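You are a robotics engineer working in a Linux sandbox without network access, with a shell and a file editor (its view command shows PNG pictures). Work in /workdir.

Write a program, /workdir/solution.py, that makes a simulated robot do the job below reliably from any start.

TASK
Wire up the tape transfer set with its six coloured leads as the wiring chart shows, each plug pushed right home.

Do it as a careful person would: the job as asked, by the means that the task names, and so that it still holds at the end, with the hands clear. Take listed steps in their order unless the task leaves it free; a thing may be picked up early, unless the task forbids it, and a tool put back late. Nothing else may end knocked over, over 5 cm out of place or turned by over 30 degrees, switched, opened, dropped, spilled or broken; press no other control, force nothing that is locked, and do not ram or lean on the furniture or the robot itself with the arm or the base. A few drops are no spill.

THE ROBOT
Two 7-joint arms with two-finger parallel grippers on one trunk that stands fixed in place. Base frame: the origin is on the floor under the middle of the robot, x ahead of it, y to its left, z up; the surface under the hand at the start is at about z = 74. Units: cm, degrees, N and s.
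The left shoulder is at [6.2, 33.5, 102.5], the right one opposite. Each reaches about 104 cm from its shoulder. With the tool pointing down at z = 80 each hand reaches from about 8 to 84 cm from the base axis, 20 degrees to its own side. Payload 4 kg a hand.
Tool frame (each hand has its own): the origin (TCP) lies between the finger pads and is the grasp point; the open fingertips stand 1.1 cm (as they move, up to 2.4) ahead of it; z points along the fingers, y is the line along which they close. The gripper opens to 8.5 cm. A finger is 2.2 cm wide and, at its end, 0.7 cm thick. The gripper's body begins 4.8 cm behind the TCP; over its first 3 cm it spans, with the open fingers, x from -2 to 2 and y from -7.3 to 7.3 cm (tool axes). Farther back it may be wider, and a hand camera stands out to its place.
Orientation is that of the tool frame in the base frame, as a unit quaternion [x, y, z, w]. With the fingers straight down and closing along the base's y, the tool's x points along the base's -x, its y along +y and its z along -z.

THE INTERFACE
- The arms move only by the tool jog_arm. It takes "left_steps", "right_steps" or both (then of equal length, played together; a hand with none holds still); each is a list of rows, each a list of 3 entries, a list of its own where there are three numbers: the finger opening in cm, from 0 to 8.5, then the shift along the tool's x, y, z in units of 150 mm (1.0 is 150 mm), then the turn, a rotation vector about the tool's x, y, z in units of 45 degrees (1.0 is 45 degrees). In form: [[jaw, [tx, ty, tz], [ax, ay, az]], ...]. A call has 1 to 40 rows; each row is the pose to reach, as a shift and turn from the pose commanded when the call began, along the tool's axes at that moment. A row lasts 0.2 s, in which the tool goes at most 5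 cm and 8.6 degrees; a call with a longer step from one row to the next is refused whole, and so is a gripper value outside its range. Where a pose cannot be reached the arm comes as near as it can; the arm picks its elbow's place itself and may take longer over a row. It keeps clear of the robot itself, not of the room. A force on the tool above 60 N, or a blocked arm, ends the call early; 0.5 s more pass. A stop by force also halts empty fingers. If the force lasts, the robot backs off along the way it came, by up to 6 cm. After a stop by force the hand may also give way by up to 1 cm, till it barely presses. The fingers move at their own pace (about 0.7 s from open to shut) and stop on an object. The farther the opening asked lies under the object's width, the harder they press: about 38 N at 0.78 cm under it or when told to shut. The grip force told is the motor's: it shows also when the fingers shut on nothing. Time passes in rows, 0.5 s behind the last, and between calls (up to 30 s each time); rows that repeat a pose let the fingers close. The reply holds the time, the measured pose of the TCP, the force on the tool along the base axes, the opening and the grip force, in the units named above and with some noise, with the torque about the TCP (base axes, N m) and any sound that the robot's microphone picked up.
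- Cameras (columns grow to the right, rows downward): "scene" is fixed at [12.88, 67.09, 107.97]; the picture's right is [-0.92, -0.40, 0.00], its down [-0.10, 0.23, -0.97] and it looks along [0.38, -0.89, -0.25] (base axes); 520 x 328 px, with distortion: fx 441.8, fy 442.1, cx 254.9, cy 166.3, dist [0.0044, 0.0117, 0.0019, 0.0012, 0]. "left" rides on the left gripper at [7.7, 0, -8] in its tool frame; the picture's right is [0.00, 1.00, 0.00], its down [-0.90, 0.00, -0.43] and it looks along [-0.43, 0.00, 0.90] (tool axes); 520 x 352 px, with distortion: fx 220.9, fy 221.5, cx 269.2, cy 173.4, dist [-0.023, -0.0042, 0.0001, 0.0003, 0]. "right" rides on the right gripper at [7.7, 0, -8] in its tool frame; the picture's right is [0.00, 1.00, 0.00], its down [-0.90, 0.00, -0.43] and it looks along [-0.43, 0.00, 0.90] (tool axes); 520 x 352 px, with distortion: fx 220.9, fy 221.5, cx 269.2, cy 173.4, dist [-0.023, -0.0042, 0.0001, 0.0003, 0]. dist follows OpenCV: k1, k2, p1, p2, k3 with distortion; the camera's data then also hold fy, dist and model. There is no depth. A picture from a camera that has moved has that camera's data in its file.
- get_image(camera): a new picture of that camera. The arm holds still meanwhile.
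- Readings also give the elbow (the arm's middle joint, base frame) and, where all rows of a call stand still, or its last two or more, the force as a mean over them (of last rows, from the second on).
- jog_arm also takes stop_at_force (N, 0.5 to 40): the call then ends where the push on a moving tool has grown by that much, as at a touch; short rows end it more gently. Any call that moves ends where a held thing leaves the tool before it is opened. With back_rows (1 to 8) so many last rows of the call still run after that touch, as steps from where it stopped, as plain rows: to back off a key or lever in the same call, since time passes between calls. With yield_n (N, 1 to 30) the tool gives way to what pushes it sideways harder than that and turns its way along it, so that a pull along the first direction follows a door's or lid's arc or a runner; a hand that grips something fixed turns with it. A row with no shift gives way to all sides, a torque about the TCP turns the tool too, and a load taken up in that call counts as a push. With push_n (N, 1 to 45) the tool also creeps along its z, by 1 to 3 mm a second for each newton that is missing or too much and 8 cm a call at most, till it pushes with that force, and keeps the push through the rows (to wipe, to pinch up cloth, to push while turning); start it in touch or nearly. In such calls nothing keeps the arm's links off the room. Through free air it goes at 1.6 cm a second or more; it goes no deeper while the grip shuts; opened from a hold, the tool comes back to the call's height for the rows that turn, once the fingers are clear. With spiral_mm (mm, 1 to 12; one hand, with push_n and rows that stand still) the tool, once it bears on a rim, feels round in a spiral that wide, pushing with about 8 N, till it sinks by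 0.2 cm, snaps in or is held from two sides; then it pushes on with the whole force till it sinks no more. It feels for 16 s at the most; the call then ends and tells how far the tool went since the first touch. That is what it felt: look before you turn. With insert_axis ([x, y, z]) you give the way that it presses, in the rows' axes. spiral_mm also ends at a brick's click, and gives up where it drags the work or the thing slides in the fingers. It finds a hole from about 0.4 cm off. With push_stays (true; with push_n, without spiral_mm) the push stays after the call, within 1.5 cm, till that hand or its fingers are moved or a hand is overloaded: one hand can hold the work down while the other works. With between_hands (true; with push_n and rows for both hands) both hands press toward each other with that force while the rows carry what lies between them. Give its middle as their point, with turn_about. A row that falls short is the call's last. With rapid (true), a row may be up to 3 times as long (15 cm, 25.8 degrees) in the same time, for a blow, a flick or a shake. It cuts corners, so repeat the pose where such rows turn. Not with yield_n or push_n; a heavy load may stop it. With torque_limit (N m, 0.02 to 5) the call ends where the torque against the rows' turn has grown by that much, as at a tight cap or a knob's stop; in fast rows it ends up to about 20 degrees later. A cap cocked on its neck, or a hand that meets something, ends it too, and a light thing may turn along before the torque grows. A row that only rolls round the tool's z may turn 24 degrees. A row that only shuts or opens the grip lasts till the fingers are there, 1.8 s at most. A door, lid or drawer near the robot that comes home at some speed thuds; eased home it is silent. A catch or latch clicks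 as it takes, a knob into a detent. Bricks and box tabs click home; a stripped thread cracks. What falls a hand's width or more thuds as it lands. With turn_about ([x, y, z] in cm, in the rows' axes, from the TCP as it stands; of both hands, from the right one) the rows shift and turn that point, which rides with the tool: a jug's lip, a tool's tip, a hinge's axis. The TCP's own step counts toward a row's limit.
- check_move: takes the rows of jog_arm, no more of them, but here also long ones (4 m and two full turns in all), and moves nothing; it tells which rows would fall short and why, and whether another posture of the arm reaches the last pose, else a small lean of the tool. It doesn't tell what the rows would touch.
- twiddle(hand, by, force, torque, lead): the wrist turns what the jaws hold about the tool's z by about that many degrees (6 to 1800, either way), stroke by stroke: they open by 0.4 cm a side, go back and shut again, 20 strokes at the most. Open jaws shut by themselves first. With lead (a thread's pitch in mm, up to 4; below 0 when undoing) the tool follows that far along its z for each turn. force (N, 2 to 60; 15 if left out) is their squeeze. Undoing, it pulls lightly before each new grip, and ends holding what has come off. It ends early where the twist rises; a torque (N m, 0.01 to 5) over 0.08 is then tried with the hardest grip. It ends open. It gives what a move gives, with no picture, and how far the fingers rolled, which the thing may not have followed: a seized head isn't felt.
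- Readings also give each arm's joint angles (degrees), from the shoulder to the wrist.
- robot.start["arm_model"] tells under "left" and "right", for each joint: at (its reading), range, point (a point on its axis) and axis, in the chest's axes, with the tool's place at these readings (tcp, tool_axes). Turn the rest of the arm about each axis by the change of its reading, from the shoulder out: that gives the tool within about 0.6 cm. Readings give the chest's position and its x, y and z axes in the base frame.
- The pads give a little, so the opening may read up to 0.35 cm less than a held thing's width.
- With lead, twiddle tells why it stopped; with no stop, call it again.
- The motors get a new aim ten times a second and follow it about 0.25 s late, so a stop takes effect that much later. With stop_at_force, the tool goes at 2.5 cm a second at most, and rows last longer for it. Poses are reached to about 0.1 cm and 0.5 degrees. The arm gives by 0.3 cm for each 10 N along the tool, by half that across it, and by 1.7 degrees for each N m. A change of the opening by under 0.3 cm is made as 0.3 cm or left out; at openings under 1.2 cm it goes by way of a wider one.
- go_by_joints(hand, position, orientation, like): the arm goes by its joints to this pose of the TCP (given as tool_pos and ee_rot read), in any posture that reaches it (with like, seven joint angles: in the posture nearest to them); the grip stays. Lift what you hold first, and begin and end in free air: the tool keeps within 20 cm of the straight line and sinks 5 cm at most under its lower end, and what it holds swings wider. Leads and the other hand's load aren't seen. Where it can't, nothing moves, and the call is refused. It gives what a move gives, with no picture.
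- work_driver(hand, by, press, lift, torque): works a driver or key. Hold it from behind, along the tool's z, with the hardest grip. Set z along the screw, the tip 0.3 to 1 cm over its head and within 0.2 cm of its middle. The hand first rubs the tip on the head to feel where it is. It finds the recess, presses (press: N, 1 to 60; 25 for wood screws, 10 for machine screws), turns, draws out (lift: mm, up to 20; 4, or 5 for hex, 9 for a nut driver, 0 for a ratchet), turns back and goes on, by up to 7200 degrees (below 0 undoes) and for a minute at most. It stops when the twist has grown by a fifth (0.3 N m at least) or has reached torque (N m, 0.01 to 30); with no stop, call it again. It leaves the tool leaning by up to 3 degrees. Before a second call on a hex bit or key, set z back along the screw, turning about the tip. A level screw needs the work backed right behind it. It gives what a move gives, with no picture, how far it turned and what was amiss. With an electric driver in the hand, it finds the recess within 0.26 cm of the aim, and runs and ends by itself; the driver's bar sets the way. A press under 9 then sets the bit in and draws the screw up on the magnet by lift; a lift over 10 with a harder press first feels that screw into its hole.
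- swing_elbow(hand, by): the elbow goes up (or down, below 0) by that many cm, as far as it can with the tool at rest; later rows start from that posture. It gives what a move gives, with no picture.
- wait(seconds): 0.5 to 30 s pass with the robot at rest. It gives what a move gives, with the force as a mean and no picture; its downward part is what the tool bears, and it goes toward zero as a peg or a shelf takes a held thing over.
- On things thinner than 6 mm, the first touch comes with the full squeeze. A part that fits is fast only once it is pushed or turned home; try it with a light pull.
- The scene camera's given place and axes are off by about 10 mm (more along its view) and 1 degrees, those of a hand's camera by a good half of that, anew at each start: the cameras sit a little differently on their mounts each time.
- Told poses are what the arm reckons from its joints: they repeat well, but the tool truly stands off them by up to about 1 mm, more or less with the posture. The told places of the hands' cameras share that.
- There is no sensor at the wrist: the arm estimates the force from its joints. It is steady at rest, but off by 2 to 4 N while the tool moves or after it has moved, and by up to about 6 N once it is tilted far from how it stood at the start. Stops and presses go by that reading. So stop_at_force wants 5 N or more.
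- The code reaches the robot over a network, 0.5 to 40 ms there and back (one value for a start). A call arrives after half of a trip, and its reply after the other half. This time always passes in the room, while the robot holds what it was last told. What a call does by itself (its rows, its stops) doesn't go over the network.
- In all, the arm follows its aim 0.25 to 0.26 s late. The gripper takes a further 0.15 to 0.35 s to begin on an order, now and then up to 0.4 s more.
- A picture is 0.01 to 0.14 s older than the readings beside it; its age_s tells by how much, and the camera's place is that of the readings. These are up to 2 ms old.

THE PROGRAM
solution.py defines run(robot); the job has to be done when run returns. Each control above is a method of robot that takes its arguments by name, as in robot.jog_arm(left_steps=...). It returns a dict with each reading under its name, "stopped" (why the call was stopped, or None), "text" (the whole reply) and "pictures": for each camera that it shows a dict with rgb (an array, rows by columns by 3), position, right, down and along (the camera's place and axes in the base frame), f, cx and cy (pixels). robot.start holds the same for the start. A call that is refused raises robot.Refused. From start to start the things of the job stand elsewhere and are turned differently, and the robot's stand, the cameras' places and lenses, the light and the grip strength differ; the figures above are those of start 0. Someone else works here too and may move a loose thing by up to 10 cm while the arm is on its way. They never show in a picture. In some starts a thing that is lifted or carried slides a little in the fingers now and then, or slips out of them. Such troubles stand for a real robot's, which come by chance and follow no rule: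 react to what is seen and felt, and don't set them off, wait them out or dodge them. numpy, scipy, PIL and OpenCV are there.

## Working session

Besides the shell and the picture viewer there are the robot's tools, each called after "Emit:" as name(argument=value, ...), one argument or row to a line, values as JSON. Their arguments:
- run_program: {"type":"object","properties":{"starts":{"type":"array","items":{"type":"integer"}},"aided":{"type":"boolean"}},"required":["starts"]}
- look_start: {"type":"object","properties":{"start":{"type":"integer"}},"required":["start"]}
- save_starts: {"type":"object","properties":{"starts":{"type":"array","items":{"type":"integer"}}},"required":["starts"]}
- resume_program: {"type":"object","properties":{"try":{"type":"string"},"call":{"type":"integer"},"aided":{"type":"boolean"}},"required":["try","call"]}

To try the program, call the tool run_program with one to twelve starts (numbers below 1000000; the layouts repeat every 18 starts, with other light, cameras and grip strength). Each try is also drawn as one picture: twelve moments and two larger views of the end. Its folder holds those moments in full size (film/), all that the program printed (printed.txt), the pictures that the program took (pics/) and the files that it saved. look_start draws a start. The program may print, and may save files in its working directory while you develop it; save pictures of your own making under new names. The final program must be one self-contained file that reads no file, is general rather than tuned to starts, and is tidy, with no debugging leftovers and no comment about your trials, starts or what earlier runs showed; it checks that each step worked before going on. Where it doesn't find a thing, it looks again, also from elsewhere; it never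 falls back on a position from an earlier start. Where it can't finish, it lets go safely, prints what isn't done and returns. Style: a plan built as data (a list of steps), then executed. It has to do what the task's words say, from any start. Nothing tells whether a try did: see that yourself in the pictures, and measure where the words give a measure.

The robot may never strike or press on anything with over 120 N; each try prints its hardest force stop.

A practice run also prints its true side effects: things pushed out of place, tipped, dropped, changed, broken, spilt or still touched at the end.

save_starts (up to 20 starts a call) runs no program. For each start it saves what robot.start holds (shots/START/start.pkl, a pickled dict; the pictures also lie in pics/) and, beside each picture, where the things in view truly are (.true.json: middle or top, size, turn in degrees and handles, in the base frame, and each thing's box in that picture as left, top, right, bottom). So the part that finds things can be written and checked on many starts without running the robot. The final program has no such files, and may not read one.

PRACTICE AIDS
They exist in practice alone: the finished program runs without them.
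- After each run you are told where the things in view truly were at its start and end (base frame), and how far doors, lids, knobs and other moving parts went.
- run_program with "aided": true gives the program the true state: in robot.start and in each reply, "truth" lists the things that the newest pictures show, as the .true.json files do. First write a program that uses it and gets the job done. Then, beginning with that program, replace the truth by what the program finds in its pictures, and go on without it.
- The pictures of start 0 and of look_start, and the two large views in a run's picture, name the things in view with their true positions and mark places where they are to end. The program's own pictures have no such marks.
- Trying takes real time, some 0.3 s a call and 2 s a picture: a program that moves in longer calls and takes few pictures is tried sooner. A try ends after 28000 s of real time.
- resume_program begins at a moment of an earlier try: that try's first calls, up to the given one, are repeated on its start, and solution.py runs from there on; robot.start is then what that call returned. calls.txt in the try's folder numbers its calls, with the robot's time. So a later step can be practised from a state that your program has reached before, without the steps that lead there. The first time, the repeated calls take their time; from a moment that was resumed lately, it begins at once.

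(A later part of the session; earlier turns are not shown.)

```bash
cd /workdir && wc -l src/*.py dev.py && cat src/f_job.py
```

```text
  158 src/a_data.py
  206 src/b_cal.py
  201 src/c_leads.py
  176 src/d_arm.py
   55 src/e_survey.py
  540 src/f_job.py
   78 dev.py
 1414 total


# ---------------------------------------------------------------- the job

# A grip: the arm, its pose with the fingers down around the thing, how far they open for it,
# and the thing's width and height.
Grip = namedtuple("Grip", "arm pose opening width height")
# A lead's left or right end as found, with a wide and a close map of the table around its plug.
Sight = namedtuple("Sight", "plug end wide close")

GRIP_BACK = 0.3  # the fingertips take a plug this far behind the middle of its body
PITCHES = (8.0, 12.0, 16.0, 20.0, 24.0, 28.0)  # of grips for plugging in
LEANS = (0.0, 8.0, -8.0, 16.0, -16.0, 24.0, -24.0)  # of other grips
CLEAR_OF_PANELS = -9.0
ASIDE_Y = -76.0
PUSH_LIMIT = 32.0
DRAG_LIMIT = 12.0
LOOKOUTS = [(-19.0, 33.0, -2.0), (-25.0, 26.0, -10.0), (-11.0, 23.0, -2.0)]  # x, height, pitch
CLOSE_LOOKS = [(0, 20, -12), (3, 20, -5), (6, 20, 0), (9, 20, 5), (12, 20, 10), (-4, 20, -25),
               (-6, 26, -30), (6, 28, 0)]  # how far back from the thing, height, pitch


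def socket_of(colour, end):
    return CHART[colour][end == "right"]


def on_table(place, yaw, pitch=0.0, roll=0.0, above=0.0):
    """The pose whose shut fingertips stand at that place, their lowest edge just on the table."""
    lowest = np.sin(np.radians(np.abs([pitch, roll]))) @ (FINGER_HALF_WIDTH, 0.6)
    return pose_of(np.r_[place, TABLE + lowest + above], yaw, pitch, roll, at=FINGERTIPS)


def grip_on(arm, plug, pitch, above=0.0):
    shape = PLUGS[plug.colour]
    pose = on_table(plug.place - GRIP_BACK * direction(plug.yaw), arm.wrap(plug.yaw), pitch, above=above)
    return Grip(arm, pose, shape.width + 1.0, shape.width, shape.height)


def holds(grip):
    return -0.35 < grip.arm.width() - grip.width < 0.15


def ways_to_move(sight, attempt):
    """The ways to move a plug, the likeliest first. A first attempt leaves awkward ones for later."""
    if sight.close.hindrance(sight.plug) != "more":
        return ("carry", "draw", "rake", "tug") if attempt else ("carry",)
    if sight.plug.place[0] > CLEAR_OF_PANELS:
        return ("draw", "rake", "tug", "carry") if attempt else ()
    return ("draw", "tug", "rake", "carry") if attempt else ()


class Job:
    def __init__(self, robot):
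        self.bench = Bench()
        self.arms = {hand: Arm(robot, self.bench, hand) for hand in SIDE}
        self.plugged = set()
        self.held = None
        self.expected = {}  # (colour, end): the place at which that plug is to be looked for first
        self.tried = {}  # (colour, end): where that plug lay when last handled, and the ways tried there

    # ------------------------------------------------------------ choosing and moving arms

    def by_preference(self, hand):
        return sorted(self.arms.values(), key=lambda arm: arm.hand != hand)

    def allows(self, arm, pose, opening):
        """Whether the arm can stand at the pose, and come down to it from above."""
        return all(arm.reaches(way) and not hits(way, opening, self.plugged)
                   for way in (pose, shifted(pose, z=3), shifted(pose, z=6)))

    def go(self, arm, pose, opening):
        """Brings an empty hand to a pose; if it gets stuck, once more from its parking posture."""
        for other in self.arms.values():
            if other is not arm:
                other.park()
        if arm.travel(pose, opening, self.plugged):
            return True
        arm.park()
        return arm.travel(pose, opening, self.plugged)

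    # ------------------------------------------------------------ looking

    def map_from(self, hand, eyes, height=0.5):
        """The table as seen from the first of the (x, y, height, pitch) that a camera can go to."""
        for arm in self.by_preference(hand):
            for x, y, above, pitch in eyes:
                pose = camera_pose(x, y, TABLE + above, arm.easy_yaw((x + 5, y)), pitch)
                if (arm.reaches(pose) and not hits(pose, 0.0, self.plugged, 1.0)
                        and self.go(arm, pose, 0.0)):
                    return TableMap(arm.look(), self.bench, height)
        return None

    def close_map(self, hand, place):
        return self.map_from(hand, [(place[0] - back, place[1], *rest) for back, *rest in CLOSE_LOOKS])

    def shows_plug(self, colour, end):
        """Whether a look from one side or the other shows the lead's plug in its socket."""
        place = self.bench.socket(socket_of(colour, end))[:2]
        hand = "left" if place[1] > -21 else "right"
        tables = (self.map_from(hand, [(x, place[1] + aside, 26, -5) for x in (-10, -12)], SOCKET_HEIGHT)
                  for aside in (4.0, -4.0))
        return any(table and table.cover(table.levels[colour], place, 0.0, -3.6, -2.0, 0, 0.1) > 0.6
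                   for table in tables)

    def loose_plugs(self, table, colour, end):
        """The plugs in a map that stick in no socket and could be at that end of their lead."""
        if table is None:
            return []
        stuck = [self.bench.socket(name) - (1.4, 0, 0) for name in self.plugged & set(CHART[colour])]
        shadows = [table.eye + (at - table.eye) * (table.eye[2] - table.z) / (table.eye[2] - at[2])
                   for at in stuck]

        def nearest_end(plug):
            return min(SIDE, key=lambda side: np.linalg.norm(plug.place - self.expected[colour, side]))

        return [plug for plug in table.plugs(colour)
                if all(np.linalg.norm(plug.place - shadow[:2]) > 3.0 for shadow in shadows)
                and (stuck or SIDE[end] * direction(plug.yaw)[1] > -0.3 or nearest_end(plug) == end)]

    def sightings(self, colour, end):
        """Looks from one place after the other; yields the close looks that each one leads to."""
        expected = self.expected[colour, end][1]
        spots = [(x, y, height, pitch) for y in expected + np.array([0, -22, 22, -44, 44, -66, 66])
                 for x, height, pitch in LOOKOUTS if TABLE_RIGHT < y < TABLE_LEFT]
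        spots.sort(key=lambda spot: abs(spot[1] - expected) + 1.2 * abs(spot[2] - LOOKOUTS[0][1]))
        checked = []
        for count, spot in enumerate(spots):
            wide = self.map_from(end, [spot])
            for guess in self.loose_plugs(wide, colour, end)[:2]:
                looks = sum(np.linalg.norm(guess.place - place) < 2 for place in checked)
                if guess.score < 0.25 or looks > count // 3:
                    continue
                checked.append(guess.place)
                close = self.close_map(end, guess.place - 2 * direction(guess.yaw))
                for plug in self.loose_plugs(close, colour, end):
                    if np.linalg.norm(plug.place - guess.place) < 12:
                        yield count, Sight(plug, end, wide, close)

    def locate(self, attempt, colour, end):
        """The loose plug at a lead's end: the first that is plain to see, else the likeliest.

        If it doesn't show, its lead is tugged so that the next attempt may find it.
        """
        best = None
        for count, sight in self.sightings(colour, end):
            if best is None or sight.plug.score > best.plug.score:
                best = sight
            if best.plug.score > 0.55 - 0.03 * count:
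                break
        if attempt > 0 and (best is None or best.plug.score < 0.5 and attempt % 3 == 0):
            self.tug(colour, end, attempt)
            return None
        if best:
            self.expected[colour, end] = best.plug.place
        return best

    # ------------------------------------------------------------ planning grips

    def socket_pose(self, colour, end, pitch, gap=0.0):
        """The pose that holds a plug, taken with that pitch, its nose that far off the socket."""
        shape = PLUGS[colour]
        x, y, _ = self.bench.socket(socket_of(colour, end))
        x -= shape.length / 2 + shape.nose + GRIP_BACK + gap
        return on_table((x, y), 0.0, pitch, above=SOCKET_HEIGHT - shape.height / 2)

    def plugging_grip(self, plug, end):
        """A grip on the plug's body from which it can go into its socket, or None."""
        for arm in self.by_preference(end):
            for pitch in PITCHES:
                grip = grip_on(arm, plug, pitch)
                home = self.socket_pose(plug.colour, end, pitch, -PLUGS[plug.colour].nose - 0.3)
                if (abs(grip.pose[3]) < 170 and arm.reaches(shifted(home, x=1, z=3))
                        and not hits(home, grip.opening, margin=0.0) and self.allows(*grip[:3])):
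                    return grip
        return None

    def carrying_grip(self, sight):
        """Any grip on the plug's body, or None. If a cord lies beside it, the fingertips pass over that."""
        plug, above = sight.plug, 0.0
        if sight.close.hindrance(plug) != "nothing":
            above = min(CORD_WIDTH, 0.3 * PLUGS[plug.colour].width)
        grips = (grip_on(arm, plug, pitch, above) for arm in self.by_preference(sight.end) for pitch in LEANS)
        return next((grip for grip in grips if self.allows(*grip[:3])), None)

    def drawing_grip(self, sight, skip):
        """A pinch on the cord a little behind the plug, or so many places farther back, or None."""
        plug, table = sight.plug, sight.close
        places, yaws = table.cord(plug, 24.0 if plug.place[0] < CLEAR_OF_PANELS else 8.0)
        costs = np.abs(np.arange(len(places)) - 2 - skip)
        return self.cord_grip(table, plug.colour, sight.end, places, yaws, costs)

    def cord_grip(self, table, colour, end, places, yaws, costs):
        """A pinch on a lead's cord at the cheapest of the places where it lies bare, or None."""
        bare = np.flatnonzero(table.bare(colour, places, yaws))
        grips = (Grip(arm, on_table(places[index], yaw, pitch), CORD_WIDTH + 1.05, CORD_WIDTH, CORD_WIDTH)
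                 for index in sorted(bare, key=costs.__getitem__)
                 for arm in self.by_preference(end) for pitch in LEANS
                 for yaw in sorted(arm.wrap(yaws[index] + np.array([0, 180])), key=abs))
        return next((grip for grip in grips if self.allows(*grip[:3])), None)

    def laying_pose(self, sight, grip, wanted):
        """The pose that lays the gripped plug down near the wanted place, with room to take it."""
        plug, table, arm = sight.plug, sight.wide, grip.arm
        leash = grip.pose[:2] - plug.place
        if np.linalg.norm(leash) > 8:  # from so far back, the plug can only be pulled
            wanted = plug.place + 9 * leash / np.linalg.norm(leash)
        tries = grid(np.arange(-28.0, -5.0), wanted[1] + np.arange(-12.0, 13.0),
                     np.arange(-90, 91, 15.0)).reshape(-1, 3)
        places, turns, yaws = tries[:, :2], tries[:, 2], plug.yaw + tries[:, 2]
        pull = places - table.cord(plug, 16.0)[0][-1]
        bend = np.abs(near_angle(yaws - np.degrees(np.arctan2(pull[:, 1], pull[:, 0])), 0))
        room = table.room(plug)
        lack = (PLUGS[plug.colour].width / 2 + 2.6
                - table.at(room, along(places, yaws, patch(-2.5, 2.0, 0, 0))).min(-1))
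        crossing = table.at(room, np.linspace(plug.place, places, 20)).min(0) < 0.25
        costs = (np.linalg.norm(places - wanted, axis=1) + 8 * np.maximum(0, lack) ** 2 + 6 * crossing
                 + 0.1 * bend + 0.02 * np.linalg.norm(leash) * np.abs(turns)
                 + 2 * np.maximum(0, places[:, 0] - CLEAR_OF_PANELS)
                 + 0.5 * np.maximum(0, (plug.place - places) @ direction(plug.yaw))
                 + 20 * (np.linalg.norm(places - plug.place, axis=1) < 2.5)
                 + 10 * (1 - table.at(table.seen, places)))
        usable = (places[:, 1] > ASIDE_Y - 2.5) & (places[:, 1] < TABLE_LEFT - 5)
        for name in self.plugged & set(CHART[plug.colour]):
            span = places - 2.3 * direction(yaws) - self.bench.socket(name)[:2] + (4.0, 0.0)
            usable &= np.linalg.norm(span, axis=1) < LEAD_LENGTH - 6
        for index in np.flatnonzero(usable)[np.argsort(costs[usable])][:600]:
            pose = grip.pose + np.r_[0, 0, 0, turns[index], 0, 0]
            pose[:2] = places[index] + turned(leash, turns[index])
            nearby = (plug._replace(place=places[index] + (off, 0), yaw=yaws[index] + 8 * off)
                      for off in (-1.0, 1.0))
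            if (-60 < arm.side * pose[3] < 280 and self.allows(arm, pose, grip.opening)
                    and all(self.plugging_grip(laid, sight.end) for laid in nearby)):
                return pose
        return None

    # ------------------------------------------------------------ taking and laying down

    def hover(self, grip, plug=None):
        """Goes above a grip, and looks whether its plug is still there to be taken. None if not.

        A nose can pass for part of the body, so of two sightings the one farther back counts.
        """
        if not self.go(grip.arm, shifted(grip.pose, z=6), grip.opening):
            return None
        if plug is None:
            return grip
        table = TableMap(grip.arm.look(), self.bench)
        for seen in table.plugs(plug.colour):
            ahead, aside = turned(seen.place - plug.place, -plug.yaw)
            turn = near_angle(seen.yaw - plug.yaw, 0)
            if (seen.score > 0.35 and -1.0 < ahead < 1.5 and abs(aside) < 0.7 and abs(turn) < 12
                    and not table.crossed(seen)):
                way = turned((min(ahead, 0.0), aside / 2), plug.yaw)
                return grip._replace(pose=grip.pose + np.r_[way, 0, turn / 2, 0, 0])
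        return None

    def pinch(self, grip):
        """Feels for the table and shuts the fingers by stages, but not on anything too wide."""
        arm, pose = grip.arm, grip.pose
        arm.move(shifted(pose, z=-0.2), step=0.4, hold=2)
        rise = np.clip(arm.measured()[2] - pose[2], 0.0, 0.4)
        arm.move(shifted(pose, z=0.05 + rise), step=0.4)
        resting = arm.force()
        for opening in (grip.width + 0.55, grip.width + 0.15):
            if (not arm.move(opening=opening) or arm.width() > opening + 0.15
                    or (arm.force() - resting)[2] > 10):
                return False
        return arm.move(opening=0.0, hold=3)

    def pinch_flat(self, grip):
        """Holds a plug lightly and presses it on the table, so that a tilted one slips in straight."""
        arm, pose, resting = grip.arm, grip.pose, grip.arm.force()
        arm.move(shifted(pose, z=0.68 * grip.height))
        if not arm.move(opening=grip.width - 0.15, hold=3) or arm.width() > grip.width + 0.35:
            return False
        while arm.measured()[2] > pose[2] + 0.08 and (arm.force() - resting)[2] < PUSH_LIMIT:
            if not arm.move(shifted(arm.commanded(), z=-0.2)):
                return False
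        return arm.move(opening=0.0, hold=3) and arm.move(arm.measured())

    def take(self, grip, pinch):
        """Lowers the hovering fingers and shuts them in the given way. True if they hold."""
        arm, pose = grip.arm, grip.pose
        arm.move(shifted(pose, z=1.5), step=2.5)
        arm.settle(shifted(pose, z=1.5))
        resting = arm.force()
        if (arm.move(shifted(pose, z=0.55), step=0.5) and (arm.force() - resting)[2] < 7
                and pinch(grip) and holds(grip)):
            self.held = grip
            return True
        self.let_go(arm, grip.opening)
        return False

    def let_go(self, arm, opening):
        """Opens the fingers and lifts them; a cord that comes up between them is shed."""
        self.held = None
        arm.move(opening=opening, hold=2)
        arm.move(shifted(arm.commanded(), z=6), step=2.0, hold=0)
        arm.move(opening=0.0, hold=2)
        if arm.width() > 0.12:
            arm.move(opening=4.0, hold=2)
            arm.move(shifted(arm.commanded(), z=6), step=2.0)

    def lay_down(self):
        """Lowers what the fingers hold where they are, and lets go of it."""
        if self.held:
            arm, pose, opening = self.held[:3]
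            if arm.width() > 0.12:
                below = shifted(arm.commanded(), z=pose[2] + 0.15 - arm.commanded()[2])
                arm.move(below, step=1.0, stop_at_force=DRAG_LIMIT)
            self.let_go(arm, opening)

    # ------------------------------------------------------------ freeing plugs
    # rake, tug and shift tell whether they found a way to go about it.

    def drag(self, target, limit=DRAG_LIMIT):
        """Lifts what is held a little, draws it to the target pose and lays it down there."""
        lifted = shifted(self.held.arm.commanded(), z=2.5)
        outward = np.clip(target[0] - lifted[0], -3.0, 0.0)
        self.held.arm.move(lifted, shifted(lifted, x=outward), shifted(target, z=2.5),
                           step=0.5, turn=4.0, stop_at_force=limit)
        self.lay_down()

    def rake(self, sight, skip):
        """Draws the cord behind a plug away from the panels with the shut, leaning fingers."""
        places, _ = sight.close.cord(sight.plug)
        costs = np.abs(np.arange(len(places)) - 3 - skip) + 13 * np.maximum(0, places[:, 0] + 2.0)
        starts = ((arm, on_table((min(x + 1.4, -1.0), y), 90.0 * arm.side, 0.0, -lean * arm.side, 0.08))
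                  for x, y in places[np.argsort(costs)]
                  for arm in self.by_preference(sight.end) for lean in (12.0, 20.0, 28.0, 36.0))
        arm, pose = next((start for start in starts if self.allows(*start, 0.0)), (None, None))
        if arm is None or not self.go(arm, shifted(pose, x=-1.5, z=6), 0.0):
            return False
        end = on_table((min(CLEAR_OF_PANELS - 3, pose[0] - 3), pose[1]), pose[3], 0.0, -12 * arm.side, 0.08)
        arm.move(shifted(pose, z=2.0), step=2.0)
        arm.settle(shifted(pose, z=2.0))
        arm.move(pose, step=0.3, stop_at_force=8)
        rise = max(0.0, arm.measured()[2] - pose[2] - 0.2)
        arm.move(shifted(pose, z=rise), shifted(pose, x=-3.0, z=rise), shifted(end, z=rise),
                 step=0.5, stop_at_force=DRAG_LIMIT)
        back = shifted(arm.commanded(), x=0.5)
        arm.move(back, shifted(back, z=6), step=2.0)
        return True

    def tug(self, colour, end, attempt):
        """Pulls a lead toward the open by a bare stretch of its cord near where its plug should be."""
        last = self.expected[colour, end]
        towards = -SIDE[end] * 12.0 * (attempt % 4)
        table = self.map_from(end, [(x, np.clip(last[1] + towards, ASIDE_Y, 0.0), height, pitch)
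                                    for x, height, pitch in LOOKOUTS])
        places, yaws = table.stretches(colour) if table else ([], [])
        if not len(places):
            return False
        costs = np.abs(np.linalg.norm(places - last, axis=1) - 5 - attempt)
        grip = self.cord_grip(table, colour, end, places, yaws, costs)
        if grip and self.hover(grip) and self.take(grip, self.pinch):
            away = grip.pose[:2] - last
            x, y = grip.pose[:2] + 6 * away / np.linalg.norm(away) + (-6.0, 0.0)
            self.drag(np.r_[np.clip(x, -24, CLEAR_OF_PANELS), np.clip(y, ASIDE_Y, 5), grip.pose[2:]], 6.0)
        return bool(grip)

    def shift(self, sight, grip, wanted):
        """Moves a plug, by a grip on its body or its cord, to a free spot near the wanted one."""
        target = grip and self.laying_pose(sight, grip, wanted)
        if target is None:
            return False
        grip = self.hover(grip, sight.plug if grip.width > CORD_WIDTH else None)
        if grip and self.take(grip, self.pinch):
            self.drag(target)
            self.expected[sight.plug.colour, sight.end] = grip.arm.commanded()[:2]
        return True

    # ------------------------------------------------------------ plugging in

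    def push_home(self, arm, front, nose):
        """Pushes the held plug straight in from the pose where its nose meets the socket."""
        resting = arm.force()
        arm.move(shifted(front, x=0.1), step=0.3, hold=2)
        while not arm.heard("snap"):
            force, miss = arm.force() - resting, arm.measured() - front
            if force[0] < -PUSH_LIMIT or miss[0] > nose + 0.55:
                return False
            aside = 0.03 * force[1:] if force[0] < -4 else -0.5 * miss[1:3]
            if not arm.move(arm.commanded() + np.r_[0.25, aside, -0.7 * miss[3:]], hold=2):
                return arm.heard("snap")
        return True

    def plug_with(self, grip, colour, end):
        """Carries the held plug to its socket and pushes it home, or else back to where it lay."""
        arm, start = grip.arm, grip.arm.commanded()
        front = shifted(self.socket_pose(colour, end, grip.pose[4]), z=arm.measured()[2] - grip.pose[2])
        before = shifted(front, x=-9.0, z=2.4)
        lifted = shifted(start, *(-direction(start[3])), z=4.0)
        facing = np.r_[min(0.7 * start[0] + 0.3 * before[0], before[0]),
                       0.7 * start[1] + 0.3 * before[1], before[2:]]
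        ways = [lifted, np.r_[min(lifted[0], CLEAR_OF_PANELS), lifted[1], before[2], lifted[3:]],
                facing, before, shifted(front, x=-1.0, z=2.2)]
        if arm.move(*ways, step=2.0, turn=6.0) and arm.move(shifted(front, x=-0.5), step=1.0):
            arm.settle(shifted(front, x=-0.5))
            if holds(grip) and self.push_home(arm, front, PLUGS[colour].nose):
                self.plugged.add(socket_of(colour, end))
                arm.move(arm.measured(), step=0.5)
                self.let_go(arm, grip.opening - 0.2)
                return
            arm.move(shifted(front, x=-1.0), step=0.4)
            if holds(grip):
                arm.move(*ways[::-1], shifted(start, z=2.0), step=2.0, turn=6.0)
        self.expected[colour, end] = arm.commanded()[:2]
        self.lay_down()

    def insert(self, sight, pinch):
        """Takes a plug and plugs it in. Tells whether it found a way to go about it."""
        planned = self.plugging_grip(sight.plug, sight.end)
        grip = planned and self.hover(planned, sight.plug)
        if grip and self.take(grip, pinch):
            self.plug_with(grip, sight.plug.colour, sight.end)
        return bool(planned)

    # ------------------------------------------------------------ choosing what to do with a plug

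    def handle(self, sight, ways, wanted, attempt):
        """Goes the first of the ways that is open; those already tried where the plug lies come last."""
        plug, end, skip = sight.plug, sight.end, 4 * (attempt // 4 % 3)
        actions = {"insert": lambda: self.insert(sight, self.pinch),
                   "flatten and insert": lambda: self.insert(sight, self.pinch_flat),
                   "carry": lambda: self.shift(sight, self.carrying_grip(sight), wanted),
                   "draw": lambda: self.shift(sight, self.drawing_grip(sight, skip), wanted),
                   "rake": lambda: self.rake(sight, skip + 4 * (attempt % 2 == 0)),
                   "tug": lambda: self.tug(plug.colour, end, attempt)}
        place, tried = self.tried.get((plug.colour, end), (np.inf, []))
        if np.linalg.norm(plug.place - place) > 2.4:
            place, tried = self.tried[plug.colour, end] = plug.place, []
        for way in sorted(ways, key=tried.count):
            if actions[way]():
                tried.append(way)
                return

    # ------------------------------------------------------------ the steps of the plan
    # Each makes one attempt and tells whether its aim is reached.

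    def find_sockets(self, attempt):
        for colour, sockets in CHART.items():
            middle = np.mean([SOCKETS[name].y for name in sockets]) / 2 - 14
            for end, side in SIDE.items():
                self.expected[colour, end] = np.array([TABLE_FRONT / 2, middle + 20 * side])
        self.clear_hands(attempt)
        return survey(self.bench, self.arms, ROW_LOOKS[attempt % len(ROW_LOOKS)])

    def pull_aside(self, attempt, colour):
        """Pulls a lead to the right, out of the ground that the phono leads' loops will cover."""
        sight = self.locate(attempt, colour, "right")
        if sight is None:
            return False
        x, y = sight.plug.place
        if y < ASIDE_Y + 5:
            self.expected[colour, "left"] = np.array([x, y + LEAD_LENGTH + 3])
            return True
        self.handle(sight, ways_to_move(sight, attempt), (min(x, CLEAR_OF_PANELS - 3), ASIDE_Y), attempt)
        return False

    def draw_out(self, attempt, colour):
        """Gets a lead's left plug away from the panels before other plugs stick out above it."""
        sight = self.locate(attempt, colour, "left")
        if sight is None:
            return False
        if sight.plug.place[0] < CLEAR_OF_PANELS + 1.5:
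            return True
        self.handle(sight, ways_to_move(sight, attempt), (CLEAR_OF_PANELS - 3, sight.plug.place[1]), attempt)
        return False

    def plug_in(self, attempt, colour, end):
        """Takes a plug that lies free and pushes it home; one that doesn't is moved first."""
        if socket_of(colour, end) in self.plugged:
            return True
        sight = self.locate(attempt, colour, end)
        if sight is None:
            return False
        ways = ways_to_move(sight, attempt) if attempt else ()
        if sight.close.hindrance(sight.plug) == "nothing" or attempt % 5 == 4:
            ways = ("insert", "flatten and insert", *ways)
        self.handle(sight, ways, sight.plug.place, attempt)
        return socket_of(colour, end) in self.plugged

    def confirm(self, attempt, colour, end):
        """Looks whether a plug still sits in its socket; one that doesn't is plugged in anew."""
        if socket_of(colour, end) in self.plugged and not self.shows_plug(colour, end):
            self.plugged.remove(socket_of(colour, end))
        return self.plug_in(attempt, colour, end)

    def clear_hands(self, attempt):
        self.lay_down()
        for arm in sorted(self.arms.values(), key=lambda arm: arm.side * arm.commanded()[1]):
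            arm.park()
        return True


# ---------------------------------------------------------------- the plan

# The steps of one stage may be done in any order; those that need no untangling go first.
Step = namedtuple("Step", "stage action arguments")
PHONO_LEADS, OTHER_LEADS = ("red", "white", "yellow"), ("grey", "blue", "green")
PLAN = [
    Step("survey", Job.find_sockets, ()),
    *[Step("make room", Job.pull_aside, (colour,)) for colour in OTHER_LEADS],
    *[Step("free the phono plugs", Job.draw_out, (colour,)) for colour in PHONO_LEADS],
    *[Step("player", Job.plug_in, (colour, "left")) for colour in PHONO_LEADS],
    *[Step("converter inputs", Job.plug_in, (colour, "right")) for colour in PHONO_LEADS[::-1]],
    *[Step("free the other plugs", Job.draw_out, (colour,)) for colour in OTHER_LEADS],
    *[Step("converter outputs", Job.plug_in, (colour, "left")) for colour in ("blue", "green", "grey")],
    *[Step("monitor and drive", Job.plug_in, (colour, "right")) for colour in ("grey", "green", "blue")],
    *[Step("inspect", Job.confirm, (colour, end)) for colour in CHART for end in SIDE],
    Step("finish", Job.clear_hands, ()),
]
# The attempts that a step gets in a row, before the other open steps of its stage have their turn.
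ROUNDS = [(0,), (1, 2, 3), (4, 5, 6), (7, 8, 9), (10, 11, 12), (13, 14, 15)]


def succeeds(robot, job, step, attempt):
    try:
        return step.action(job, attempt, *step.arguments)
    except robot.Refused as refusal:
        print("a move was refused:", refusal)
        job.clear_hands(attempt)
        return False


def run(robot):
    job = Job(robot)
    for stage, steps in groupby(PLAN, key=lambda step: step.stage):
        pending = list(steps)
        for attempts in ROUNDS:
            pending = [step for step in pending
                       if not any(succeeds(robot, job, step, attempt) for attempt in attempts)]
        if pending and stage == "survey":
            print("not done: the sockets were not found")
            break
    for colour, sockets in CHART.items():
        for socket in sockets:
            if socket not in job.plugged:
                print(f"not done: the {colour} lead is not plugged into {socket}")
```

```bash
cd /workdir && cat src/a_data.py src/c_leads.py
```

```text
"""Wires up the tape transfer set: six leads, twelve plugs, each pushed home until it snaps.

Lengths are in cm, angles in degrees, forces in N. A pose is [x, y, z, yaw, pitch, roll] of the
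tool in the bench frame. That frame's origin lies on the floor under the player's VIDEO OUT
socket; x points into the front panels and y to the left along them.
"""
from collections import namedtuple
from copy import copy
from functools import lru_cache
from itertools import groupby

import cv2
import numpy as np
from scipy.ndimage import map_coordinates
from scipy.optimize import least_squares
from scipy.spatial.transform import Rotation

# ---------------------------------------------------------------- the equipment

TABLE = 74.0
SOCKET_HEIGHT = 4.0
TABLE_FRONT, TABLE_LEFT, TABLE_RIGHT = -33.0, 16.0, -84.0  # the part of the top that is used
LEAD_LENGTH, CORD_WIDTH = 44.0, 0.45

Shape = namedtuple("Shape", "length width height nose round")
PHONO = Shape(2.8, 1.2, 1.2, 0.9, True)
PLUGS = {
    "yellow": PHONO,
    "white": PHONO,
    "red": PHONO,
    "green": Shape(2.7, 1.0, 1.0, 1.4, True),
    "grey": Shape(2.7, 2.0, 1.1, 0.9, False),
    "blue": Shape(2.7, 1.65, 0.8, 0.9, False),
}

Box = namedtuple("Box", "right left height")
BOXES = {
    "player": Box(-9.0, 13.5, 8.0),
    "converter": Box(-33.3, -10.8, 6.5),
    "monitor": Box(-50.7, -35.3, 18.0),
    "drive": Box(-58.7, -53.0, 12.0),
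}

# Each socket's colour, and about where it sits along the row; the exact places are measured.
Socket = namedtuple("Socket", "colour y")
SOCKETS = {
    "player VIDEO IN": Socket("yellow", 11.8),
    "player L IN": Socket("white", 8.4),
    "player R IN": Socket("red", 5.0),
    "player VIDEO OUT": Socket("yellow", 0.0),
    "player L OUT": Socket("white", -3.4),
    "player R OUT": Socket("red", -6.8),
    "converter VIDEO IN": Socket("yellow", -12.6),
    "converter L IN": Socket("white", -16.0),
    "converter R IN": Socket("red", -19.4),
    "converter PICTURE": Socket("grey", -23.6),
    "converter SOUND": Socket("green", -27.6),
    "converter DATA": Socket("blue", -31.3),
    "monitor PICTURE": Socket("grey", -40.6),
    "monitor SOUND": Socket("green", -45.6),
    "drive DATA": Socket("blue", -56.0),
}

# The wiring chart: each lead's left and right socket.
CHART = {
    "yellow": ("player VIDEO OUT", "converter VIDEO IN"),
    "white": ("player L OUT", "converter L IN"),
    "red": ("player R OUT", "converter R IN"),
    "grey": ("converter PICTURE", "monitor PICTURE"),
    "green": ("converter SOUND", "monitor SOUND"),
    "blue": ("converter DATA", "drive DATA"),
}

# ---------------------------------------------------------------- the robot

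SIDE = {"left": 1, "right": -1}
FINGER_REACH = 2.4  # the nearly shut fingertips stand this far ahead of the TCP
FINGER_HALF_WIDTH = 1.1
WRIST_BACK = 31.0  # from the TCP back to the wrist
ARM_SPAN = (26.5, 71.0)  # usable distances between shoulder and wrist
SHOULDER = np.array([6.0, 33.0, 102.5])
CAMERA = (7.7, 0.0, -8.0)
FINGERTIPS = (0.0, 0.0, FINGER_REACH)

# The shut gripper's outline: distance from the fingertips, half depth, half width, and
# how much of the opening adds to that half width.
OUTLINE = np.array([[0.0, 1.1, 0.65, 0.5], [0.9, 1.1, 1.2, 0.5], [3.7, 1.2, 1.3, 0.5],
                    [5.1, 2.0, 3.1, 0.5], [8.8, 2.0, 6.0, 0.2], [10.2, 3.8, 6.0, 0.2],
                    [16.0, 4.7, 4.7, 0.0], [24.0, 4.7, 4.7, 0.0]])
# What stands out from it, by x, y and z of the tool: the camera, the module above that,
# and a block on the opposite side.
ATTACHMENTS = [((5.0, 10.5), (-2.5, 0.0, 2.5), (-6.5, -11.5)),
               ((7.7,), (-4.6, 4.6), (-12.0, -15.0)),
               ((-5.35,), (-1.7, 1.7), (-6.7, -10.2))]


# ---------------------------------------------------------------- geometry

def direction(yaw):
    """The level unit vector, or vectors, at that heading."""
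    return np.stack([np.cos(np.radians(yaw)), np.sin(np.radians(yaw))], -1)


def turned(vector, yaw):
    return vector[0] * direction(yaw) + vector[1] * direction(yaw + 90)


def near_angle(angle, near):
    """The same angle, within half a turn of the other one."""
    return near + (angle - near + 180) % 360 - 180


def tool_axes(yaw, pitch=0.0, roll=0.0):
    """The fingers point down, tipped ahead by pitch and leftward by roll; the camera is behind."""
    turn = Rotation.from_euler("ZXY", [yaw, roll, -pitch], degrees=True)
    return turn.as_matrix() @ np.diag([-1.0, 1.0, -1.0])


def tool_angles(axes):
    turn = Rotation.from_matrix(axes @ np.diag([-1.0, 1.0, -1.0]))
    yaw, roll, pitch = turn.as_euler("ZXY", degrees=True)
    return np.array([yaw, -pitch, roll])


def pose_of(point, yaw, pitch=0.0, roll=0.0, at=(0.0, 0.0, 0.0)):
    """The pose that brings the place `at` of the tool frame to the point."""
    return np.r_[np.asarray(point) - tool_axes(yaw, pitch, roll) @ at, yaw, pitch, roll]


def shifted(pose, x=0.0, y=0.0, z=0.0):
    return pose + np.array([x, y, z, 0.0, 0.0, 0.0])


def grid(*axes):
    return np.stack(np.meshgrid(*axes, indexing="ij"), -1)


class Bench:
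    """Where the row of sockets stands in the robot's base frame."""

    def __init__(self, x=0.0, y=0.0, yaw=0.0):
        self.place(x, y, yaw)
        self.socket_y = {name: socket.y for name, socket in SOCKETS.items()}

    def place(self, x, y, yaw):
        self.origin = np.array([x, y, 0.0])
        self.yaw = yaw
        self.axes = Rotation.from_euler("z", yaw, degrees=True).as_matrix()

    def to_base(self, points):
        return points @ self.axes.T + self.origin

    def from_base(self, points):
        return (points - self.origin) @ self.axes

    def socket(self, name):
        return np.array([0.0, self.socket_y[name], TABLE + SOCKET_HEIGHT])



# ---------------------------------------------------------------- leads on the table

Plug = namedtuple("Plug", "colour place yaw score")  # place: the middle of its body, (x, y)
HUES = {"blue": 0.0, "green": 90.0, "yellow": 141.0, "red": 223.0}
CELL = 0.1


def along(place, yaw, offsets):
    """The points at (ahead, leftward) offsets from each of the places with their headings."""
    ahead, left = direction(yaw)[..., None, :], direction(yaw + 90)[..., None, :]
    return place[..., None, :] + offsets[..., :1] * ahead + offsets[..., 1:] * left


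def patch(back, front, inner, outer):
    """Offsets that cover a strip on either side of a line."""
    across = np.linspace(inner, outer, 2 + int((outer - inner) / 0.15))
    return grid(np.linspace(back, front, 2 + int((front - back) / 0.25)),
                np.r_[across, -across]).reshape(-1, 2)


def disc(diameter):
    return cv2.getStructuringElement(cv2.MORPH_ELLIPSE, (int(diameter / CELL) | 1,) * 2)


def widened(mask, diameter):
    return cv2.dilate(np.uint8(mask), disc(diameter)) > 0


def lead_levels(rgb, seen):
    """For each lead, how far each cell of a flattened picture is covered by it, from 0 to 1."""
    rgb = cv2.GaussianBlur(rgb, (0, 0), 0.6) + 8
    unclipped = rgb.max(-1) < 255
    rgb /= np.median((rgb / rgb.mean(-1, keepdims=True))[seen], 0)
    red, green, blue = np.moveaxis(np.log(rgb), -1, 0)
    chroma = (blue - red) + 1j * (2 * green - red - blue)
    hue, strength = np.degrees(np.angle(chroma)), np.abs(chroma) * seen
    nearest = np.argmin([np.abs(near_angle(hue - own, 0)) for own in HUES.values()], 0)

    def relative(amount, least):
        amount = amount.astype(np.float32)
        return np.clip(2 * amount / np.maximum(cv2.dilate(amount, disc(0.9)), least) - 0.5, 0, 1)

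    levels = {colour: relative(np.ptp(rgb, axis=-1) * (nearest == k) * (strength > 0.25), 1.0)
              * widened((nearest == k) & (strength > 0.5), 0.5)
              for k, colour in enumerate(HUES)}
    plain = seen & ~widened(strength > 0.45, 0.3) & ~widened(levels["blue"] > 0.5, 0.5)
    light = np.uint8(np.minimum(rgb.mean(-1), 255))
    around = cv2.medianBlur(cv2.morphologyEx(light, cv2.MORPH_CLOSE, disc(1.3)), 45) + 1.0
    beside = cv2.morphologyEx(light, cv2.MORPH_OPEN, disc(2.1)) + 1.0
    weight = np.float32(plain & unclipped)
    bluish = (cv2.GaussianBlur(chroma.real * weight, (0, 0), 1.0)
              / np.maximum(cv2.GaussianBlur(weight, (0, 0), 1.0), 0.3))
    levels["grey"] = relative(np.minimum(bluish, 0.16), 0.1) * plain
    lighter = np.log((light + 1.0) / np.maximum(1.05 * around, 1.17 * beside))
    levels["white"] = relative(np.minimum(lighter, 0.3) * (bluish < 0.1), 0.2) * plain
    return {colour: level.astype(np.float32) for colour, level in levels.items()}


class TableMap:
    """A picture laid flat on the table. `levels` tell, from 0 to 1, where each lead shows."""

    CORNER = np.array([TABLE_FRONT - 3, TABLE_RIGHT - 2])

    def __init__(self, view, bench, height=0.5):
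        self.eye, self.z = bench.from_base(view.camera()[0]), TABLE + height
        self.points = grid(np.arange(self.CORNER[0], 0.8, CELL),
                           np.arange(self.CORNER[1], TABLE_LEFT + 2, CELL), [self.z])[:, :, 0]
        in_base = bench.to_base(self.points)
        way = self.points - self.eye
        seen = view.shows(in_base) & (np.hypot(way[..., 0], way[..., 1]) < -1.3 * way[..., 2])
        seen &= self.points[..., 0] < 0.5 * way[..., 0] / way[..., 2]
        self.seen = seen.astype(np.float32)
        self.levels = lead_levels(view.colours(in_base), seen)
        coloured = np.max([self.levels[colour] for colour in HUES], 0)
        self.uncovered = self.seen * (1 - 0.8 * np.float32(widened(coloured > 0.5, 0.3)))

    def at(self, layer, points):
        """A layer's values at any array of places."""
        cells = (points - self.CORNER) / CELL
        return map_coordinates(layer, np.moveaxis(cells, -1, 0), order=1)

    def likeness(self, colour, places, yaws):
        """How much the outline at each place and heading is that of a plug with its cord."""
        shape = PLUGS[colour]
        slant = (places - self.eye[:2]) / (self.eye[2] - self.z)
        ahead, aside = (np.abs((slant * direction(yaws + turn)).sum(-1)) for turn in (0, 90))
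        long = shape.length / 2 + 0.4 * shape.height * ahead
        wide = (np.hypot(1, aside) * shape.width if shape.round else shape.width + aside * shape.height) / 2
        half = np.stack([long, wide], -1)[..., None, :]

        def mean(shares, extra=(0.0, 0.0)):
            shares = np.array(shares, float).reshape(-1, 2)
            points = along(places, yaws, shares * half + np.sign(shares) * extra)
            seen = np.maximum(self.at(self.uncovered if colour == "grey" else self.seen, points).mean(-1), 0.5)
            return self.at(self.levels[colour], points).mean(-1) / seen

        flanks, front = grid([-0.8, -0.4, 0, 0.4, 0.8], [-1, 1]), grid([1], [-0.5, 0, 0.5])
        sides = mean(flanks, (0, -0.2)) - mean(flanks, (0, 0.2))
        end = mean(front, (-0.25, 0)) - mean(front, (0.25, 0))
        shoulders = mean([(-1, 1), (-1, -1)], (-0.25, -0.17)) - mean([(-1, 1), (-1, -1)], (0.35, 0))
        tail = mean([(-1.3, 0), (-1.7, 0), (-2.1, 0)]) - mean([(2.1, 0), (2.6, 0)])
        return np.maximum(sides, 0) * (0.1 + 0.35 * end + 0.2 * shoulders + 0.35 * tail)

    def plugs(self, colour):
        """What looks like a plug of that colour, the best first."""
        core = cv2.blur(self.levels[colour], (7, 7))[::2, ::2]
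        places = self.points[::2, ::2, :2][core > 0.62]
        places = places[(places[:, 0] < -0.9) & (places[:, 0] > TABLE_FRONT)]
        if not len(places):
            return []
        yaws = np.arange(0, 360, 10.0)
        scores = np.array([self.likeness(colour, places, np.full(len(places), yaw)) for yaw in yaws])
        found = []
        while len(found) < 5 and scores.max() > 0.2:
            turn, index = np.unravel_index(scores.argmax(), scores.shape)
            found.append(self.refined(colour, places[index], yaws[turn]))
            scores[:, np.linalg.norm(places - places[index], axis=1) < 3.4] = 0
        return sorted(found, key=lambda plug: -plug.score)

    def refined(self, colour, place, yaw):
        """The middle of the best fits around a first guess."""
        steps = np.linspace(-1, 1, 11)
        tries = np.r_[place, yaw] + grid(0.45 * steps, 0.45 * steps, 12 * steps).reshape(-1, 3)
        scores = self.likeness(colour, tries[:, :2], tries[:, 2])
        best = np.average(tries, 0, np.maximum(scores - 0.92 * scores.max(), 0) + 1e-9)
        return Plug(colour, best[:2], near_angle(best[2], 0), scores.max())

    def cord(self, plug, length=24.0, step=0.6):
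        """Follows the cord from the plug's boot: its places, and its headings toward the plug."""
        start = plug.place - 2.3 * direction(plug.yaw)
        paths, totals = np.array([[np.r_[start, plug.yaw]]]), np.zeros(1)
        bends = np.arange(-16, 17, 4.0)
        for _ in range(int(length / step)):
            yaws = paths[:, -1, 2:] + bends
            places = paths[:, -1, None, :2] - step * direction(yaws)
            shown = self.at(self.levels[plug.colour], along(places, yaws, patch(0, 0, 0, 0.15))).mean(-1)
            gains = (totals[:, None] + shown - 0.35 * (bends / 16) ** 2).ravel()
            ends = np.dstack([places, yaws]).reshape(-1, 3)
            order = np.argsort(-gains)
            distinct = np.unique(np.round(ends[order] / [0.15, 0.15, 6]), axis=0, return_index=True)[1]
            keep = order[np.sort(distinct)[:150]]
            paths = np.concatenate([paths[keep // len(bends)], ends[keep, None]], 1)
            totals = gains[keep]
        return paths[0, 1:, :2], paths[0, 1:, 2]

    def solid(self, colours, diameter=0.3):
        """Where those leads lie, without what is narrower than the diameter."""
        masks = (np.uint8(self.levels[colour] > 0.5) for colour in colours)
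        return np.float32(np.max([cv2.morphologyEx(mask, cv2.MORPH_OPEN, disc(diameter)) for mask in masks], 0))

    def others(self, colour, diameter=0.3):
        """Where the leads of the other colours lie."""
        return self.solid(set(PLUGS) - {colour}, diameter) * (self.levels[colour] < 0.5)

    def cover(self, layer, places, yaws, *strip):
        """The share of a strip, from each place and heading, that the layer covers."""
        return self.at(layer, along(places, yaws, patch(*strip))).mean(-1)

    def stretches(self, colour):
        """Places all along a lead's cord, and the cord's heading at each."""
        level = self.levels[colour]
        places, yaws = self.points[::3, ::3, :2][level[::3, ::3] > 0.9], np.arange(0, 180, 10.0)
        covers = [self.cover(level, places, np.full(len(places), yaw), -2, 2, 0, 0.15) for yaw in yaws]
        return places, yaws[np.argmax(covers, 0)]

    def bare(self, colour, places, yaws):
        """At which places a lead's cord lies with nothing on it or beside it."""
        return ((self.cover(self.levels[colour], places, yaws, -1.0, 1.0, 0, 0.05) > 0.75)
                & (self.cover(self.solid([colour]), places, yaws, -1.0, 1.0, 0.7, 1.5) < 0.02)
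                & (self.cover(self.others(colour), places, yaws, -1.5, 1.5, 0, 1.5) < 0.02))

    def crossed(self, plug):
        """Whether another lead lies across the plug's body."""
        half = PLUGS[plug.colour].width / 2
        return self.cover(self.others(plug.colour), plug.place, plug.yaw, -1.1, 0.9, 0, half - 0.15) > 0.06

    def hindrance(self, plug):
        """What is in the way of fingers beside the plug: "nothing", a "cord", or "more"."""
        colour, shape = plug.colour, PLUGS[plug.colour]
        half = shape.width / 2

        def cover(layer, *strip):
            return self.cover(layer, plug.place, plug.yaw, *strip)

        if (plug.score < 0.45 or self.crossed(plug)
                or cover(self.others(colour, 0.9), -1.5, 0.9, half + 0.3, half + 1.2) > 0.04):
            return "more"
        if (cover(self.solid(PLUGS), -1.5, 0.9, half + 0.5, half + 1.2) > 0.03
                or cover(self.others(colour), -2.0, 1.1, 0, half + 0.5) > 0.02
                or cover(self.solid(set(HUES) - {colour}), 1.1, 1.4 + shape.nose, 0, half) > 0.05):
            return "cord"
        return "nothing"

    def room(self, plug):
        """How far each cell is from any lead, the plug and the cord just behind it left out."""
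        own = np.uint8(self.solid([plug.colour]))
        for place in (plug.place, *self.cord(plug, 14.0)[0]):
            cv2.circle(own, np.int32((place - self.CORNER)[::-1] / CELL).tolist(), int(2.4 / CELL), 0, -1)
        return CELL * cv2.distanceTransform(np.uint8(own + self.others(plug.colour) == 0), cv2.DIST_L2, 5)
```

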